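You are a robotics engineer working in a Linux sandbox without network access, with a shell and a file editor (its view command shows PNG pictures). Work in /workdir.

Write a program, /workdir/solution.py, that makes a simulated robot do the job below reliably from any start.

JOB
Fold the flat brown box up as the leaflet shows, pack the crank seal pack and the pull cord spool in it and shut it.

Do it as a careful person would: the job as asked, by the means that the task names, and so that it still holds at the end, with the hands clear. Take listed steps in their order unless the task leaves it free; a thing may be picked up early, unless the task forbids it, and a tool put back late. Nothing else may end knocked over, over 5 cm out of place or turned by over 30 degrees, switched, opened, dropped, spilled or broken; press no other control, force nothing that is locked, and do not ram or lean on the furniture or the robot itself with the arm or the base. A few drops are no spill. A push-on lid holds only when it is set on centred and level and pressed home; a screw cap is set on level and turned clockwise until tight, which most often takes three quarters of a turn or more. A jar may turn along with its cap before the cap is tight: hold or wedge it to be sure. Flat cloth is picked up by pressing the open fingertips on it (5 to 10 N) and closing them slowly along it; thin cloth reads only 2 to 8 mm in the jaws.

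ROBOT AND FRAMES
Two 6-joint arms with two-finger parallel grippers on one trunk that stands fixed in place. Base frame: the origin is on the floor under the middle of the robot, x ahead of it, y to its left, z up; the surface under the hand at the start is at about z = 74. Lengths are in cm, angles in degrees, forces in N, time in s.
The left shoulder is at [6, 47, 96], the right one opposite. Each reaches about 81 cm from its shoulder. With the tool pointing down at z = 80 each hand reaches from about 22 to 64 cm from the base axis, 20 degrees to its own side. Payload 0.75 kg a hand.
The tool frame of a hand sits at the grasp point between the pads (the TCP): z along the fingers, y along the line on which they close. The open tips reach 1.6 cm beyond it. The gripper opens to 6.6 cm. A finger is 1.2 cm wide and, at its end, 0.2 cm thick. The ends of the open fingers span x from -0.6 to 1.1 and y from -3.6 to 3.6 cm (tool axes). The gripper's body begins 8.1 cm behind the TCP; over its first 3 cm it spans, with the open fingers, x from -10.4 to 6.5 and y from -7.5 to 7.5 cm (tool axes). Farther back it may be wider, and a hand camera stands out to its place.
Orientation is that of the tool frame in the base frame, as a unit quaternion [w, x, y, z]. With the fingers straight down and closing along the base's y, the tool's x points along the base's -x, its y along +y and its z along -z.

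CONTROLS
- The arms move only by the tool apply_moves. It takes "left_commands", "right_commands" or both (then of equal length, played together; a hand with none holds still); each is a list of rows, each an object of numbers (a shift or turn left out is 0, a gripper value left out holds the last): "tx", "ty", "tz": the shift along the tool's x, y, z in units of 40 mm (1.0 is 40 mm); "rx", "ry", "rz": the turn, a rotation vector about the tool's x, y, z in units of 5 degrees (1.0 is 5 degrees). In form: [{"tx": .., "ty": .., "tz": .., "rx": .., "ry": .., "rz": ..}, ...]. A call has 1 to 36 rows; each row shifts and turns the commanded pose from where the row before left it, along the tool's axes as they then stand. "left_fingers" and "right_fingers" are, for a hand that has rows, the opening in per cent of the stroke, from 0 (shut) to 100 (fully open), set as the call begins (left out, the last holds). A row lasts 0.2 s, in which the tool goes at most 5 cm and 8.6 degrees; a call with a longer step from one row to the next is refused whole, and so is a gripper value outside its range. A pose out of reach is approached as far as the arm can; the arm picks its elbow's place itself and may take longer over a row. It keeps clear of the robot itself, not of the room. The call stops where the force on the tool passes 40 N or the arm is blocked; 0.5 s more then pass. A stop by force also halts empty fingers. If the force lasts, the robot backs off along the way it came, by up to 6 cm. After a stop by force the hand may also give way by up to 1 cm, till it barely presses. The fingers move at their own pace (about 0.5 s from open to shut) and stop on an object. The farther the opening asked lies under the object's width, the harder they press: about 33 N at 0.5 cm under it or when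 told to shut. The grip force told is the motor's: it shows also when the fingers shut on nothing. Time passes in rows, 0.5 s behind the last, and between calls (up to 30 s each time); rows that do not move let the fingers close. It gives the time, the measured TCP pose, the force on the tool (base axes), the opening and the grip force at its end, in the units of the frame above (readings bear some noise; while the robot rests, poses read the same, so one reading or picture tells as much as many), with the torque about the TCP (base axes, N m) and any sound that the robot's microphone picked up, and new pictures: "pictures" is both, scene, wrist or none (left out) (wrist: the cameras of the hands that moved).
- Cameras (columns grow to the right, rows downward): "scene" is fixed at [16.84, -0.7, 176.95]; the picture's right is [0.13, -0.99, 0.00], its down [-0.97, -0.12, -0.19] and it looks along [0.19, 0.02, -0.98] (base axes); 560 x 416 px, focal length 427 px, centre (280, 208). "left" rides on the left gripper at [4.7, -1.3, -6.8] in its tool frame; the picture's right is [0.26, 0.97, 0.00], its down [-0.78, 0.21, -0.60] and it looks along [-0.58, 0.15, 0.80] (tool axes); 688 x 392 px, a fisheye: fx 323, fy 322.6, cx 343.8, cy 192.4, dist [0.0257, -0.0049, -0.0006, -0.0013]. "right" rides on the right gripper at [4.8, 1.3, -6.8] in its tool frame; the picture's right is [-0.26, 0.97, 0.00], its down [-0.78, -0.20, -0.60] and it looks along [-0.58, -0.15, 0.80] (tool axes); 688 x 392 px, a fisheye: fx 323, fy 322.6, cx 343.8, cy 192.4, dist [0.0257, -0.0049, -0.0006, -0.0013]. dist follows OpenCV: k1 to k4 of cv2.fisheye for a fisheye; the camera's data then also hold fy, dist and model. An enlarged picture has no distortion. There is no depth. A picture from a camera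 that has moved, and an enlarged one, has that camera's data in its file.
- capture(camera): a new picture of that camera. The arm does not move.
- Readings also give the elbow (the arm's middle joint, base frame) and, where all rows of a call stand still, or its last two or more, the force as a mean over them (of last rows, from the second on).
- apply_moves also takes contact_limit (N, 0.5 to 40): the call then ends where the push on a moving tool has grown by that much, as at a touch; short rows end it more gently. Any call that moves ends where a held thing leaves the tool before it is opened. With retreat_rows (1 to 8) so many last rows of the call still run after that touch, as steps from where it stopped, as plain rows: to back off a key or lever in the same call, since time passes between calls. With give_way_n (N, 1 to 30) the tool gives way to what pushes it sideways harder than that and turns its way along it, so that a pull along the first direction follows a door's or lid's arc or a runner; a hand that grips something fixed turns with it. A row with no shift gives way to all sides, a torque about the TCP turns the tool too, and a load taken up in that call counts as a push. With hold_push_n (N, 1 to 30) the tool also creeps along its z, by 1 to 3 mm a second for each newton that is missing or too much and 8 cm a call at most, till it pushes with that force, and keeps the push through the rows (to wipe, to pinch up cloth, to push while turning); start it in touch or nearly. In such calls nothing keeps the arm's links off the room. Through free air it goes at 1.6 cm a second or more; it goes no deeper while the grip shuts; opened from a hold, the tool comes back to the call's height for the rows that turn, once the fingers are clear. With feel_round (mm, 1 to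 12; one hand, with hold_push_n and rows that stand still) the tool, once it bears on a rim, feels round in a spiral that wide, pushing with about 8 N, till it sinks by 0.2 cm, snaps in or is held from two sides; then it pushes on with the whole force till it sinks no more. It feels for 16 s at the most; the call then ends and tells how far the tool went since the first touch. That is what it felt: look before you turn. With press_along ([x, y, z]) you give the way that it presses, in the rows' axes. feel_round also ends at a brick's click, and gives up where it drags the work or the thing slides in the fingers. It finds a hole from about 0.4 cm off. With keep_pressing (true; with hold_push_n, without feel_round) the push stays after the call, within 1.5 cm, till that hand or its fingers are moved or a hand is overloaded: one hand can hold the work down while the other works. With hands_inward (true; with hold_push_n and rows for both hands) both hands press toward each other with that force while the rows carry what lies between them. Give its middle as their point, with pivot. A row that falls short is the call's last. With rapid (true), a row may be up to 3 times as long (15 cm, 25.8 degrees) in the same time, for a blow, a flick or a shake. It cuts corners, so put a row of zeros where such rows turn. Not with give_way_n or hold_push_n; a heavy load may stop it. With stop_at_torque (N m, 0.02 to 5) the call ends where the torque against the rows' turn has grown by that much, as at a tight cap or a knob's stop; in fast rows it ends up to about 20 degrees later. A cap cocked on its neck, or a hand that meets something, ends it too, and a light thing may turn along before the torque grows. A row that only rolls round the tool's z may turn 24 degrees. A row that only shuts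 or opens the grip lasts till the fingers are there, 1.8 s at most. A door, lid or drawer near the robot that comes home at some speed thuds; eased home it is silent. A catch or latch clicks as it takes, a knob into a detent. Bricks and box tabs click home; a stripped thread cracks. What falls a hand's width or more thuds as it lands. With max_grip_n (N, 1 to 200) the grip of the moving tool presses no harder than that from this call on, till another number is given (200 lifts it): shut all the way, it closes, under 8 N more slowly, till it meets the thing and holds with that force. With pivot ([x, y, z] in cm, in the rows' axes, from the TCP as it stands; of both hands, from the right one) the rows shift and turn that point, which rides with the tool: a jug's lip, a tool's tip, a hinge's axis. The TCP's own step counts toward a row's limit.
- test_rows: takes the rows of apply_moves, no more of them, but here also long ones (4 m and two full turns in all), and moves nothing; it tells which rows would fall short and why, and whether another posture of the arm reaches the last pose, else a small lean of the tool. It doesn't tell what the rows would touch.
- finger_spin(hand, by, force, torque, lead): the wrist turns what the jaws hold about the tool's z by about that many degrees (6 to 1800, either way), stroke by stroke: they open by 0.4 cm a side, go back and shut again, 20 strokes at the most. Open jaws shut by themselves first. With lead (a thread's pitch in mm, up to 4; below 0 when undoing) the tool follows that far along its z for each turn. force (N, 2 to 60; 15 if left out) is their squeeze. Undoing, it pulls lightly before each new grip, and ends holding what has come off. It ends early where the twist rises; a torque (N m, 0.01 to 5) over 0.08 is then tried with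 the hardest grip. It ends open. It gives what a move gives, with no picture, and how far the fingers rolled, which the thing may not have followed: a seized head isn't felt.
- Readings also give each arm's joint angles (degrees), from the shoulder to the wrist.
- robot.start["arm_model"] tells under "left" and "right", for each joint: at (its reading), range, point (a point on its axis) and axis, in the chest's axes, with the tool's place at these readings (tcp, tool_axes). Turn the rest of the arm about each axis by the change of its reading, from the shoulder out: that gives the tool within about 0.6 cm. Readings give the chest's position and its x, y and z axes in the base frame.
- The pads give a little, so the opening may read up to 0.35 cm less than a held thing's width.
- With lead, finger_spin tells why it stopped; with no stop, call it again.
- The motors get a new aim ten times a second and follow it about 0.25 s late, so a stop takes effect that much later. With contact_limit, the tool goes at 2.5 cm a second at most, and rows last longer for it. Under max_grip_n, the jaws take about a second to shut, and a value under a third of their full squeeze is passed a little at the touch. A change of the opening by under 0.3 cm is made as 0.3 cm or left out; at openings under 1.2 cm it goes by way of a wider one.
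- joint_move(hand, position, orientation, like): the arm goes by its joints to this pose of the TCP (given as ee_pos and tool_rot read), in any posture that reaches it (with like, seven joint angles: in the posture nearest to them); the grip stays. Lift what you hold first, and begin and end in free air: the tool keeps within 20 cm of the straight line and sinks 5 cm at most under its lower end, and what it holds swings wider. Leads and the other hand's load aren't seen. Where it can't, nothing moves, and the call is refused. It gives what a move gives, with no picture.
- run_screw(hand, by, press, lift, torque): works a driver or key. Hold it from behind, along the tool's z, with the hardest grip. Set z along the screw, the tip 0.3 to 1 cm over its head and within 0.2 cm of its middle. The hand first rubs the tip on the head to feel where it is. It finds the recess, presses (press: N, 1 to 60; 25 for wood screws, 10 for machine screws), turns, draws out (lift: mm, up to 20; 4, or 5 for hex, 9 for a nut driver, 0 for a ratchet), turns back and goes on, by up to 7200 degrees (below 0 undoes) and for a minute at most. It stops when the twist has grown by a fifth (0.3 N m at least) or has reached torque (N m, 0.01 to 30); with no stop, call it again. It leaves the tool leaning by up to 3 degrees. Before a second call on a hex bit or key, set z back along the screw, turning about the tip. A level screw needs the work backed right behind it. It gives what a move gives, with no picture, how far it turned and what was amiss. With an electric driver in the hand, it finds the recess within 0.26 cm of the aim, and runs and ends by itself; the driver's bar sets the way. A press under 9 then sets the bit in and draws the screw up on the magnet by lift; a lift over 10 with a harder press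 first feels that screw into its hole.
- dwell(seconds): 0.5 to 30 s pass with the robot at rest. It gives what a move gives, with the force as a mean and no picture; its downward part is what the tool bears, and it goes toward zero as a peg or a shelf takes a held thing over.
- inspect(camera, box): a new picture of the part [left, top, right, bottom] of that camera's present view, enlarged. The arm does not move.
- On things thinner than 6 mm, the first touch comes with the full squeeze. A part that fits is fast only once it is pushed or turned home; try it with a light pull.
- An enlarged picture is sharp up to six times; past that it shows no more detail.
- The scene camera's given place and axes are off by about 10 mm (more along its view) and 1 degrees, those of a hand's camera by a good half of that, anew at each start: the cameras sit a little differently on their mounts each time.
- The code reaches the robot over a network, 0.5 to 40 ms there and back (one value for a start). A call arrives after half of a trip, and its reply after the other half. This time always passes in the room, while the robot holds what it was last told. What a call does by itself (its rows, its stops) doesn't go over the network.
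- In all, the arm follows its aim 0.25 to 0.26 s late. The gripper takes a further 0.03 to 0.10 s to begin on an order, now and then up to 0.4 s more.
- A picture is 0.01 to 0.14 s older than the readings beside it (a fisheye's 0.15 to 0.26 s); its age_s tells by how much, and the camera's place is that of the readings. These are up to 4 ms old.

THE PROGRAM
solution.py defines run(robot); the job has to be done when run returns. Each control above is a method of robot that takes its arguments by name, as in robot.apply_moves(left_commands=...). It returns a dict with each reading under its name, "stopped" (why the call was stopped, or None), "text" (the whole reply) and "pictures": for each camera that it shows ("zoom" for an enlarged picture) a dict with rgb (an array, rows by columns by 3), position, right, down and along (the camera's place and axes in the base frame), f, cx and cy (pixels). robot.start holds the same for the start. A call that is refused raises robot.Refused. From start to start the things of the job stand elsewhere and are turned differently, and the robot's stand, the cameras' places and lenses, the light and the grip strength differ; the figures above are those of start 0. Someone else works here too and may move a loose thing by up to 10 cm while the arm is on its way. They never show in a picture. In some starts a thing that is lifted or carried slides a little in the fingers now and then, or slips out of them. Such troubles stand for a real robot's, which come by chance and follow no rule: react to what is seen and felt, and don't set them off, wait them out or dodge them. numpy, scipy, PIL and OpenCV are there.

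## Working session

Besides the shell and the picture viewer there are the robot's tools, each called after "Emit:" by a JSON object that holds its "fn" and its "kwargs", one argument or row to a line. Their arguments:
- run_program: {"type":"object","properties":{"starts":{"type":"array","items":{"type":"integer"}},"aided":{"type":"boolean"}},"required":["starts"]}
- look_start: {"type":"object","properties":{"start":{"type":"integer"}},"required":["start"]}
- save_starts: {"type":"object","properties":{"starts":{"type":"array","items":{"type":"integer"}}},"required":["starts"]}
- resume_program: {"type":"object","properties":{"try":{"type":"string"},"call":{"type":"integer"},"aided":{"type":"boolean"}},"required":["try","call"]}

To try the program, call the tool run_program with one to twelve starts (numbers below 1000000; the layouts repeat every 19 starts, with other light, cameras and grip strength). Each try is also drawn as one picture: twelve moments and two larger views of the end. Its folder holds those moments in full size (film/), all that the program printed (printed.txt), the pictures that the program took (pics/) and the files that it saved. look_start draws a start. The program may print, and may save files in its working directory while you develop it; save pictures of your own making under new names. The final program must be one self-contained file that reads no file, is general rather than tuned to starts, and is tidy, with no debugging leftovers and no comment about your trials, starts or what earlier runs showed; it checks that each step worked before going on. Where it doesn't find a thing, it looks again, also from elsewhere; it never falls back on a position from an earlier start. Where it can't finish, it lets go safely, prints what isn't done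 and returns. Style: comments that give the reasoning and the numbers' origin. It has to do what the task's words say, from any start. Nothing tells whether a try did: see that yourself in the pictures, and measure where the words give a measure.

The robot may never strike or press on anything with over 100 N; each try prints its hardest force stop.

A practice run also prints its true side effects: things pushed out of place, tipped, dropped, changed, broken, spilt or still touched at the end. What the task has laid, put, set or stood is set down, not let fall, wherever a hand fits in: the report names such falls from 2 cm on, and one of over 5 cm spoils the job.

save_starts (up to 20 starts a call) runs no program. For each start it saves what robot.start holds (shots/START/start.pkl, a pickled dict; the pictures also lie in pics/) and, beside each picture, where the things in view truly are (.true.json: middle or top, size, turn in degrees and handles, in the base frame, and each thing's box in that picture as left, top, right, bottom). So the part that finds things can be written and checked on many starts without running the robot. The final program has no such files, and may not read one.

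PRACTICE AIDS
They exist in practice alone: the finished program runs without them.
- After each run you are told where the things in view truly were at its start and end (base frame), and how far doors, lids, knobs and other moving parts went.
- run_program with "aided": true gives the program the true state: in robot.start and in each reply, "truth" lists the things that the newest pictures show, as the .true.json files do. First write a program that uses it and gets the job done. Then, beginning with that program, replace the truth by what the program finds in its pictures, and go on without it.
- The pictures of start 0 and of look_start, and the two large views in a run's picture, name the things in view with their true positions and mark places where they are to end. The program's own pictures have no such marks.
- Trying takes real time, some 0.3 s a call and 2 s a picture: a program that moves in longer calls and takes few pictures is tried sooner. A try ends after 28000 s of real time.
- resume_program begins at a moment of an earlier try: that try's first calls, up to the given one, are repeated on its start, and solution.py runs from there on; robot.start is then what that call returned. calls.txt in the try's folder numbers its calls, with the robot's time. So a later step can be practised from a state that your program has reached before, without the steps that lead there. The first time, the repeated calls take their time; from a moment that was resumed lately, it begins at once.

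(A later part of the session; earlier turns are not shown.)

```bash
cd /workdir && cat src/i_plan.py src/dev.py dev/t11.py dev/lay.py dev/t10.py
```

```text
from h_steps import *  #dev


# ---------------------------------------------------------------- where to work
#
# The arms reach each step only with the box in some places, so it is slid about between steps.
# Margins are in cm, below 0 where something can't be done. Sliding the box once costs 1.

PLACES = grid(np.arange(23, 52, 1.5), np.arange(-14, 31, 2), np.arange(-45, 46, 7.5))
COMPASS = np.array([unit(d) for d in grid(*[range(-2, 3)] * 3) if d.any()])
PARKING_COST = 1.3


def outermost(balls):
    return balls[np.unique((balls[:, :3] @ COMPASS.T + balls[:, 3:]).argmax(0))]


def strain(margin):
    return np.where(margin < 0, np.inf, 0.08 * np.maximum(3 - margin, 0) ** 2)


def apart(a, b):
    """How far places lie apart; 3 degrees count as 1 cm."""
    return np.linalg.norm((a - b) / (1, 1, 3), axis=-1)


class Planner:
    def __init__(self, rig):
        self.rig, self.room = rig, rig.room
        self.maps, self.things = {}, {}

    def reach(self, hand, poses, places):
        """Margins of the joints through these poses of a thing, for each of its places."""
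        arm, margins = self.rig.arms[hand], np.full(len(places), np.inf)
        alive, q = np.arange(len(places)), None
        for (p, R), _ in poses:
            some = places[alive]
            q = arm.ik((placed(some, p[None])[:, 0], turned(some, R.T).swapaxes(1, 2)), q)
            margins[alive] = np.minimum(margins[alive], spare(q - arm.errors[:6]) - 0.5)
            keep = margins[alive] >= 0
            alive, q = alive[keep], q[keep]
        return margins

    def thing_margins(self, balls, places):
        """Margins from each loose thing, as a row for each."""
        balls = balls[balls[:, 2] - balls[:, 3] < 3]
        points = placed(places, balls[:, :3])
        return np.array([(thing_gaps(*thing, points) - balls[:, 3]).min(1, initial=99) - 1.3
                         for thing in self.room.things.items()]).reshape(-1, len(places))

    def act_margins(self, act, places):
        """An act's margins for the arms and what is fixed, and those from the loose things."""
        margins, loose = np.full(len(places), np.inf), np.full((len(self.room.things), len(places)), np.inf)
        for hand in act.starts:
            margins = np.minimum(margins, self.reach(hand, act.poses(hand), places))
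            alive, balls = margins >= 0, act.balls(hand)
            if alive.any():
                loose[:, alive] = np.minimum(loose[:, alive], self.thing_margins(balls, places[alive]))
                balls = outermost(balls) if alive.sum() > 50 else balls
                gaps = self.room.fixed_gaps(placed(places[alive], balls[:, :3])) - balls[:, 3]
                margins[alive] = np.minimum(margins[alive], gaps.min(1) - 0.3)
        return margins, loose

    def on_table_by(self, points, places):
        return -outside_by(self.room.table, placed(places, points)).max(1)

    def card_margins(self, angles, places):
        """The same for the box itself. Flat card may hang over the table's edge or lie under the deck."""
        balls = flat_points(np.vstack(folded(COVERS, angles)))
        margins = np.minimum(self.on_table_by(RIMS[0], places) + 3,
                             self.room.leaflet_gaps(placed(places, outermost(balls)[:, :3])).min(1) - 0.5)
        high = balls[balls[:, 2] > 2.3]
        if len(high):
            margins = np.minimum(margins, deck_gaps(placed(places, outermost(high)[:, :3])).min(1) - 0.5)
        thin = balls[np.unique(np.round(balls / 2.5), axis=0, return_index=True)[1]]
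        return margins, self.thing_margins(thin, places)

    def weigh(self, step, angles, places):
        """The ways to do a step, their costs at each place, and which things lie in their way."""
        before, after = self.card_margins(angles, places), self.card_margins({**angles, **step.result}, places)
        card, card_loose = np.minimum(before[0], after[0]), np.minimum(before[1], after[1])
        some = card >= 0
        ways, costs, blocked, known = [], [], [], {}
        for held, act in step.ways(angles):
            if held and ball_gaps(held.balls(held.hand, -1), act.balls(act.hand)).min() < 0.8:
                continue
            margins, loose = card.copy(), card_loose.copy()
            for part in filter(None, (held, act)):
                if part not in known:
                    known[part] = self.act_margins(part, places[some])
                margins[some] = np.minimum(margins[some], known[part][0])
                loose[:, some] = np.minimum(loose[:, some], known[part][1])
            if held:
                margins = np.minimum(margins, self.on_table_by(held.poses(held.hand)[-1][0][0][None], places) + 1)
            costs.append(strain(margins) + PARKING_COST * (loose < 0).sum(0) + 0.02 * len(ways))
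            ways.append((held, act))
            blocked.append(loose < 0)
        return ways, np.array(costs), blocked

    def outlook(self, steps, angles):
        """For each step, what it and all after it cost with the box at each of PLACES."""
        if any(norm((place - self.things.get(name, 0))[:2]) > 1.5 for name, place in self.room.things.items()):
            self.maps, self.things = {}, dict(self.room.things)
        for step in steps:
            if step not in self.maps:
                self.maps[step] = self.weigh(step, angles, PLACES)[1].min(0)
            angles = {**angles, **step.result}
        values = [np.zeros(len(PLACES))]
        for step in reversed(steps):
            values.insert(0, self.maps[step] + np.minimum(values[0], 1 + values[0].min()))
        return values

    @staticmethod
    def best_move(values, place):
        costs = 1 + values + 0.02 * apart(PLACES, place)
        return PLACES[costs.argmin()], costs.min()

    def itinerary(self, steps, angles, place):
        """The box's place for each step, and the cost of it all."""
        values = self.outlook(steps, angles)
        here = self.weigh(steps[0], angles, place[None])[1].min()
        places, total = [], None
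        for now, later in zip(values, values[1:]):
            nearest = apart(PLACES, place).argmin()
            staying = now[nearest] if places else here + min(later[nearest], 1 + later.min())
            target, moving = self.best_move(now, place)
            place = target if moving < staying else place
            total = min(moving, staying) if total is None else total
            places.append(place)
        return places, total
import numpy as np,pickle,json,builtins,cv2,os
np.set_printoptions(precision=2,suppress=True,linewidth=220)
def log(*a):
    with open('log.txt','a') as f: print(*a,file=f)
builtins.log=log
def trace(rig,paths):
    from f_rig import compose,invert,box_pose,TIP
    r=rig.reply; ex=[l[:260] for l in r['text'].split('\n') if not l.startswith(('left_','right_','time_s','chest','left joints','right joints','stops so'))and l.strip()]
    s='#%d t%.1f'%(rig.robot._n if isinstance(rig.robot._n,int) else 0,r['time_s'])
    for h in paths:
        a=rig.arms[h]; B=invert(box_pose(rig.scene.place)); p,R=compose(B,a.true_pose(a.goal)); g=p+R@TIP
        s+=f' {h[0].upper()}{g} e{rig.tip(h)-g} F{np.round(B[1]@a.force).astype(int)} o{a.opening:.1f}'
    log(s,*ex)
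    with open('dyn.jsonl','a') as f:
        for h,a in rig.arms.items():
            print(json.dumps(dict(n=rig.robot._n,t=r['time_s'],h=h,moved=h in paths,aim=list(a.ik(a.command,a.q) if a.ik(a.command,a.q) is not None else a.aim),goal=list(a.goal),q=list(a.q),F=list(a.force),T=r[h+'_wrist_torque'],stopped=r['stopped'])),file=f)
builtins.trace=trace
def overlay(scene,v,name=None):
    from f_rig import stacked,EDGE_PANEL,EDGE_POINT,nudge,silhouette
    pose=nudge(v.box_pose(scene.state),v.slack); sh,tu=stacked(scene.angles)
    P=sh[EDGE_PANEL]+np.einsum('nij,nj->ni',tu[EDGE_PANEL],EDGE_POINT); im=(255*(v.picture.rgb/255).clip(0,1)**.75).astype('u1')
    for x in v.picture.project(P,pose):
        if np.abs(x).max()<2000: cv2.circle(im,tuple(np.int32(np.round(x))),0,(255,0,0),-1)
    for x in silhouette(v.picture,pose,scene.angles,2)[2]: cv2.circle(im,tuple(np.int32(np.round(x))),0,(0,255,0),-1)
    if name: os.makedirs('ov',exist_ok=True); cv2.imwrite('ov/'+name+'.png',im[...,::-1])
    return im
builtins.overlay=overlay
def truth(rig,label=''):
    T={t['name'][15:] if t['name'].startswith('flat') else t['name']:t for t in rig.truth} if getattr(rig,'truth',None) else {}
    b=T.get('',None)
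    log('TRUTH',label,(b['centre'],b['yaw'],b['tilt']) if b else None,{k.replace('right ','+').replace('left ','-'):t['now'] for k,t in T.items() if 'now' in t and abs(t['now'])>.5})
def snap(rig,label='',p=None,w=22):
    from f_rig import box_pose
    c=rig.scenecam; p=np.array(p if p is not None else (0,0,3),float); p=box_pose(rig.scene.place)[0]+box_pose(rig.scene.place)[1]@p
    d=p-c['position']; z=d@c['along']; x,y=c['cx']+c['f']*(d@c['right'])/z, c['cy']+c['f']*(d@c['down'])/z
    w=min(w*c['f']/z,279); x=np.clip(x,w,560-w); y=np.clip(y,w*.74,416-w*.74)
    r=rig.robot.inspect(camera='scene',box=[int(x-w),int(y-w*.74),int(x+w),int(y+w*.74)]); rig.truth=r.get('truth'); truth(rig,label); return r
builtins.snap=snap; builtins.truth=truth
def save(rig,name):
    rb=rig.robot; rig.robot=None; rp=rig.reply; rig.reply={k:v for k,v in rp.items() if k!='pictures'}
    pickle.dump(rig,open(name+'.pkl','wb')); rig.robot=rb; rig.reply=rp; log('SAVED',name,'at call',rb._n)
builtins.save=save
def load(robot,path):
    rig=pickle.load(open('/workdir/runs/'+path+'.pkl','rb')); rig.robot=robot; rig.reply=robot.start; rig.scene.adopt(rig.scene.state)
    from f_rig import JOINT_BIAS
    for a in rig.arms.values():
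        if not hasattr(a,'push'): a.push,a.pushed=np.zeros(3),a.goal.copy()
        if not hasattr(a,'bias'): a.bias,a.bias_count=JOINT_BIAS.copy(),np.ones(6)
        if not hasattr(a,'rest'): a.rest=a.ik((np.array([30,36*a.side,108.]),np.diag([-1.,1,-1])))
    from f_rig import Room
    if not hasattr(rig,'room'): rig.room=Room()
    return rig
builtins.load=load
def tr(rig,label=''):
    rig.truth=rig.reply.get('truth'); truth(rig,label)
builtins.tr=tr
def at(rig,tip,att,off=None,F=(0,0,0)):
    from f_rig import attitude,TIP,vec,rot_z
    R=attitude(*att) if len(np.shape(att))==1 else att
    return rig.to_world((vec(tip)-R@(TIP if off is None else vec(off)),R)),rot_z(rig.scene.place[2])@vec(F)
builtins.at=at
def report(rig,hand,pose,op,angles=None,other=None):
    from f_rig import arm_balls,plate_gap,card_gaps,box_pose,ball_gap,TABLE
    a=rig.arms[hand]; q=a.motor_angles(pose)
    if q is None: return 'NO IK %s'%(a.ik(pose),),None
    b=arm_balls(a,q,op); B=box_pose(rig.scene.place); g=card_gaps((b[:,:3]-B[0])@B[1],angles or rig.scene.angles); body=b[:,3]>0
    gb={k:(v-b[:,3])[body].min() for k,v in g.items()}; gf={k:v[~body].min() for k,v in g.items()}
    k=min(gb,key=gb.get)
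    s='q%s plate %.1f table %.1f body %s %.1f blades %s'%(np.round(q).astype(int),plate_gap(b),(b[body,2]-b[body,3]).min()-TABLE,k,gb[k],{k:round(float(v),2) for k,v in gf.items() if v<.5})
    if other is not None: s+=' other %.1f'%ball_gap(b,other)
    return s,b
builtins.report=report
def settruth(rig):
    from f_rig import PLACE
    b=[t for t in rig.reply['truth'] if t['name']=='flat brown box']
    if b: rig.scene.state[PLACE]=[*b[0]['centre'][:2],b[0]['yaw']]
builtins.settruth=settruth
def go(rig,fingers=None,**st):
    P={}
    if len(st)==1:
        (h,s),=st.items(); return rig.travel(h,s[0],(fingers or {}).get(h,rig.arms[h].opening))
    for h,s in st.items():
        a=rig.arms[h]; q=a.motor_angles(s[0]); assert q is not None,(h,a.ik(s[0])); P[h]=a.sweep(a.goal,q)
    return rig.play(P,fingers=fingers,free=True)
builtins.go=go
def look(rig,*cams,name=None,shift=1,turn=2):
    rig.scene.unsettle(shift,turn); vs=rig.views(*cams); ok=rig.scene.update(vs); sc=rig.scene
    log('LOOK',ok,sc.place,{k:(round(float(v),1),round(float(sc.doubt(k)),1)) for k,v in sc.angles.items() if abs(v)>1},sum(sc.fitting.values()),sum(sc.due.values()))
    if name:
        for v in vs: overlay(sc,v,name+v.camera)
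builtins.look=look
import sys; sys.path.insert(0,'/workdir/src'); sys.path.insert(0,'/workdir/dev')
import dev,lay,pickle
from i_plan import *
L=pickle.load(open('/workdir/dev/layouts0.pkl','rb'))
L[14]['table']=outline_planes(vec((18,-40),(75,-40),(75,60),(18,60)))
class RB: pass
def make(i):
    rb=RB(); rb.start=lay.start(i); rig=Rig(rb); l=L[i]
    rig.room.table,rig.room.leaflet,rig.room.things=l['table'],l['leaflet'],dict(l['things']); rig.scene.state[PLACE]=l['place']; return rig
if __name__=='__main__':
  for i in map(int,sys.argv[1:]):
    rig=make(i); P=Planner(rig); t=time.time(); steps=all_steps(1); A=rig.scene.angles
    alt=side_steps(-1)+side_steps(1)+steps[4:]
    res=[(P.itinerary(st,A,rig.scene.place),st) for st in (steps,alt)]
    (places,total),st=min(res,key=lambda r:r[0][1])
    print('==',i,rig.scene.place,'cost',[round(float(r[0][1]),2) for r in res],'t %.1f'%(time.time()-t),'dead:',[s.name for s in st if np.isinf(P.maps[s].min())])
    last=rig.scene.place; out=''
    for s,p in zip(st,places):
        ways,c,b=P.weigh(s,A,p[None]); k=c[:,0].argmin(); A={**A,**s.result}
        if p is not last: out+='\n   ->%s '%p.tolist()
        out+='%s:%s%d/%.1f%s '%(''.join(w[:2] for w in s.name.split() if w!='the'),ways[k][1].hand[0].upper(),k,c[k,0],'!'*int(b[k].sum())); last=p
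    print('   '+out)
import json,glob,pickle,numpy as np
def truth(i):
    T={}
    for f in glob.glob(f'/workdir/shots/{i}/pics/*.true.json'):
        d=json.load(open(f)); d=d if isinstance(d,list) else d.get('things',d)
        for t in d: T[t['name']]=t
    return T
def start(i): return pickle.load(open(f'/workdir/shots/{i}/start.pkl','rb'))
if __name__=='__main__':
  for i in range(19):
    T=truth(i); s=start(i)
    if i==0: print({k:v for k,v in T.items() if k in('leaflet','crank seal pack','pull cord spool')})
    f=lambda n:(T[n]['centre'],T[n].get('yaw')) if n in T else None
    print(i,f('flat brown box'),'L',f('leaflet'),T.get('leaflet',{}).get('size'),'P',f('crank seal pack'),'S',f('pull cord spool'),np.round(s['left_ee_pos']),np.round(s['right_ee_pos']),[k for k in T if not k.startswith(('flat','leaf','crank','pull'))])
import sys; sys.path.insert(0,'/workdir/src'); sys.path.insert(0,'/workdir/dev')
import dev,lay,pickle
from e_find import *
ims=[]; L={}
for i in range(19):
    s=lay.start(i); T=lay.truth(i); arms={h:Arm(h,s) for h in HANDS}; sc=Scene(arms)
    v=View('scene',s['pictures']['scene']); p=v.picture; t0=time.time()
    x=find_blank([(p,p.pose)]); b=T['flat brown box']; tb=vec(*b['centre'][:2],b['yaw']); t1=time.time()
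    # tie the camera to the true place, to judge the other finders
    sc.state[PLACE]=tb; sc.cov[PLACE,PLACE]=np.eye(3)*1e-2; sc.update([v],(20,12,7,4,2.5)); sh=[(p,v.world_pose(sc.state))]; t2=time.time()
    tab=find_table(sh); lf=find_leaflet(sh); t3=time.time(); th={n:find_thing(n,sh,tab) for n in (PACK,SPOOL)}; t4=time.time()
    def err(n):
        if th[n] is None: return None
        d=th[n][0]-vec(*T[n]['centre'][:2],T[n]['yaw']); d[2]=(d[2]+90)%180-90 if n==PACK else 0; return d.round(1).tolist(),round(float(th[n][1]),2)
    tl=None
    if 'leaflet' in T: a=T['leaflet']['yaw']+90; tl=(T['leaflet']['centre'][:2]-9.65*vec(cosd(a),sind(a))).round(1),a
    print(i,(x-tb).round(1),'leaf',lf.round(1),tl,err(PACK),err(SPOOL),'t %.1f %.1f %.1f'%(t1-t0,t3-t2,t4-t3))
    im=p.rgb.clip(0,255).astype('u1')[...,::-1].copy()
    G=grid(np.arange(0,90,1.),np.arange(-70,80,1.),[74]); G=G[np.abs(outside_by(tab,G))<.5]
    for q in p.project(G,sh[0][1]): cv2.circle(im,tuple(np.int32(q)),1,(0,255,255),-1)
    P=placed(lf[None],flat_points(vec((-21,0),(21,0),(21,32.8),(-21,32.8)))@LEAFLET_AXES.T)[0]
    cv2.polylines(im,[np.int32(p.project(P,sh[0][1]))],True,(0,0,255),2)
    im=cv2.resize(im,None,fx=.6,fy=.6,interpolation=cv2.INTER_AREA); cv2.putText(im,str(i),(2,14),0,.5,(0,255,255)); ims.append(im)
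    L[i]=dict(place=tb,table=tab,leaflet=lf,things={n:vec(*T[n]['centre'][:2],T[n]['yaw']) for n in (PACK,SPOOL)})
ims.append(ims[0]*0); pickle.dump(L,open('/workdir/dev/layouts.pkl','wb'))
cv2.imwrite('/workdir/pics/z.png',np.vstack([np.hstack(ims[k:k+5]) for k in range(0,20,5)]))
```

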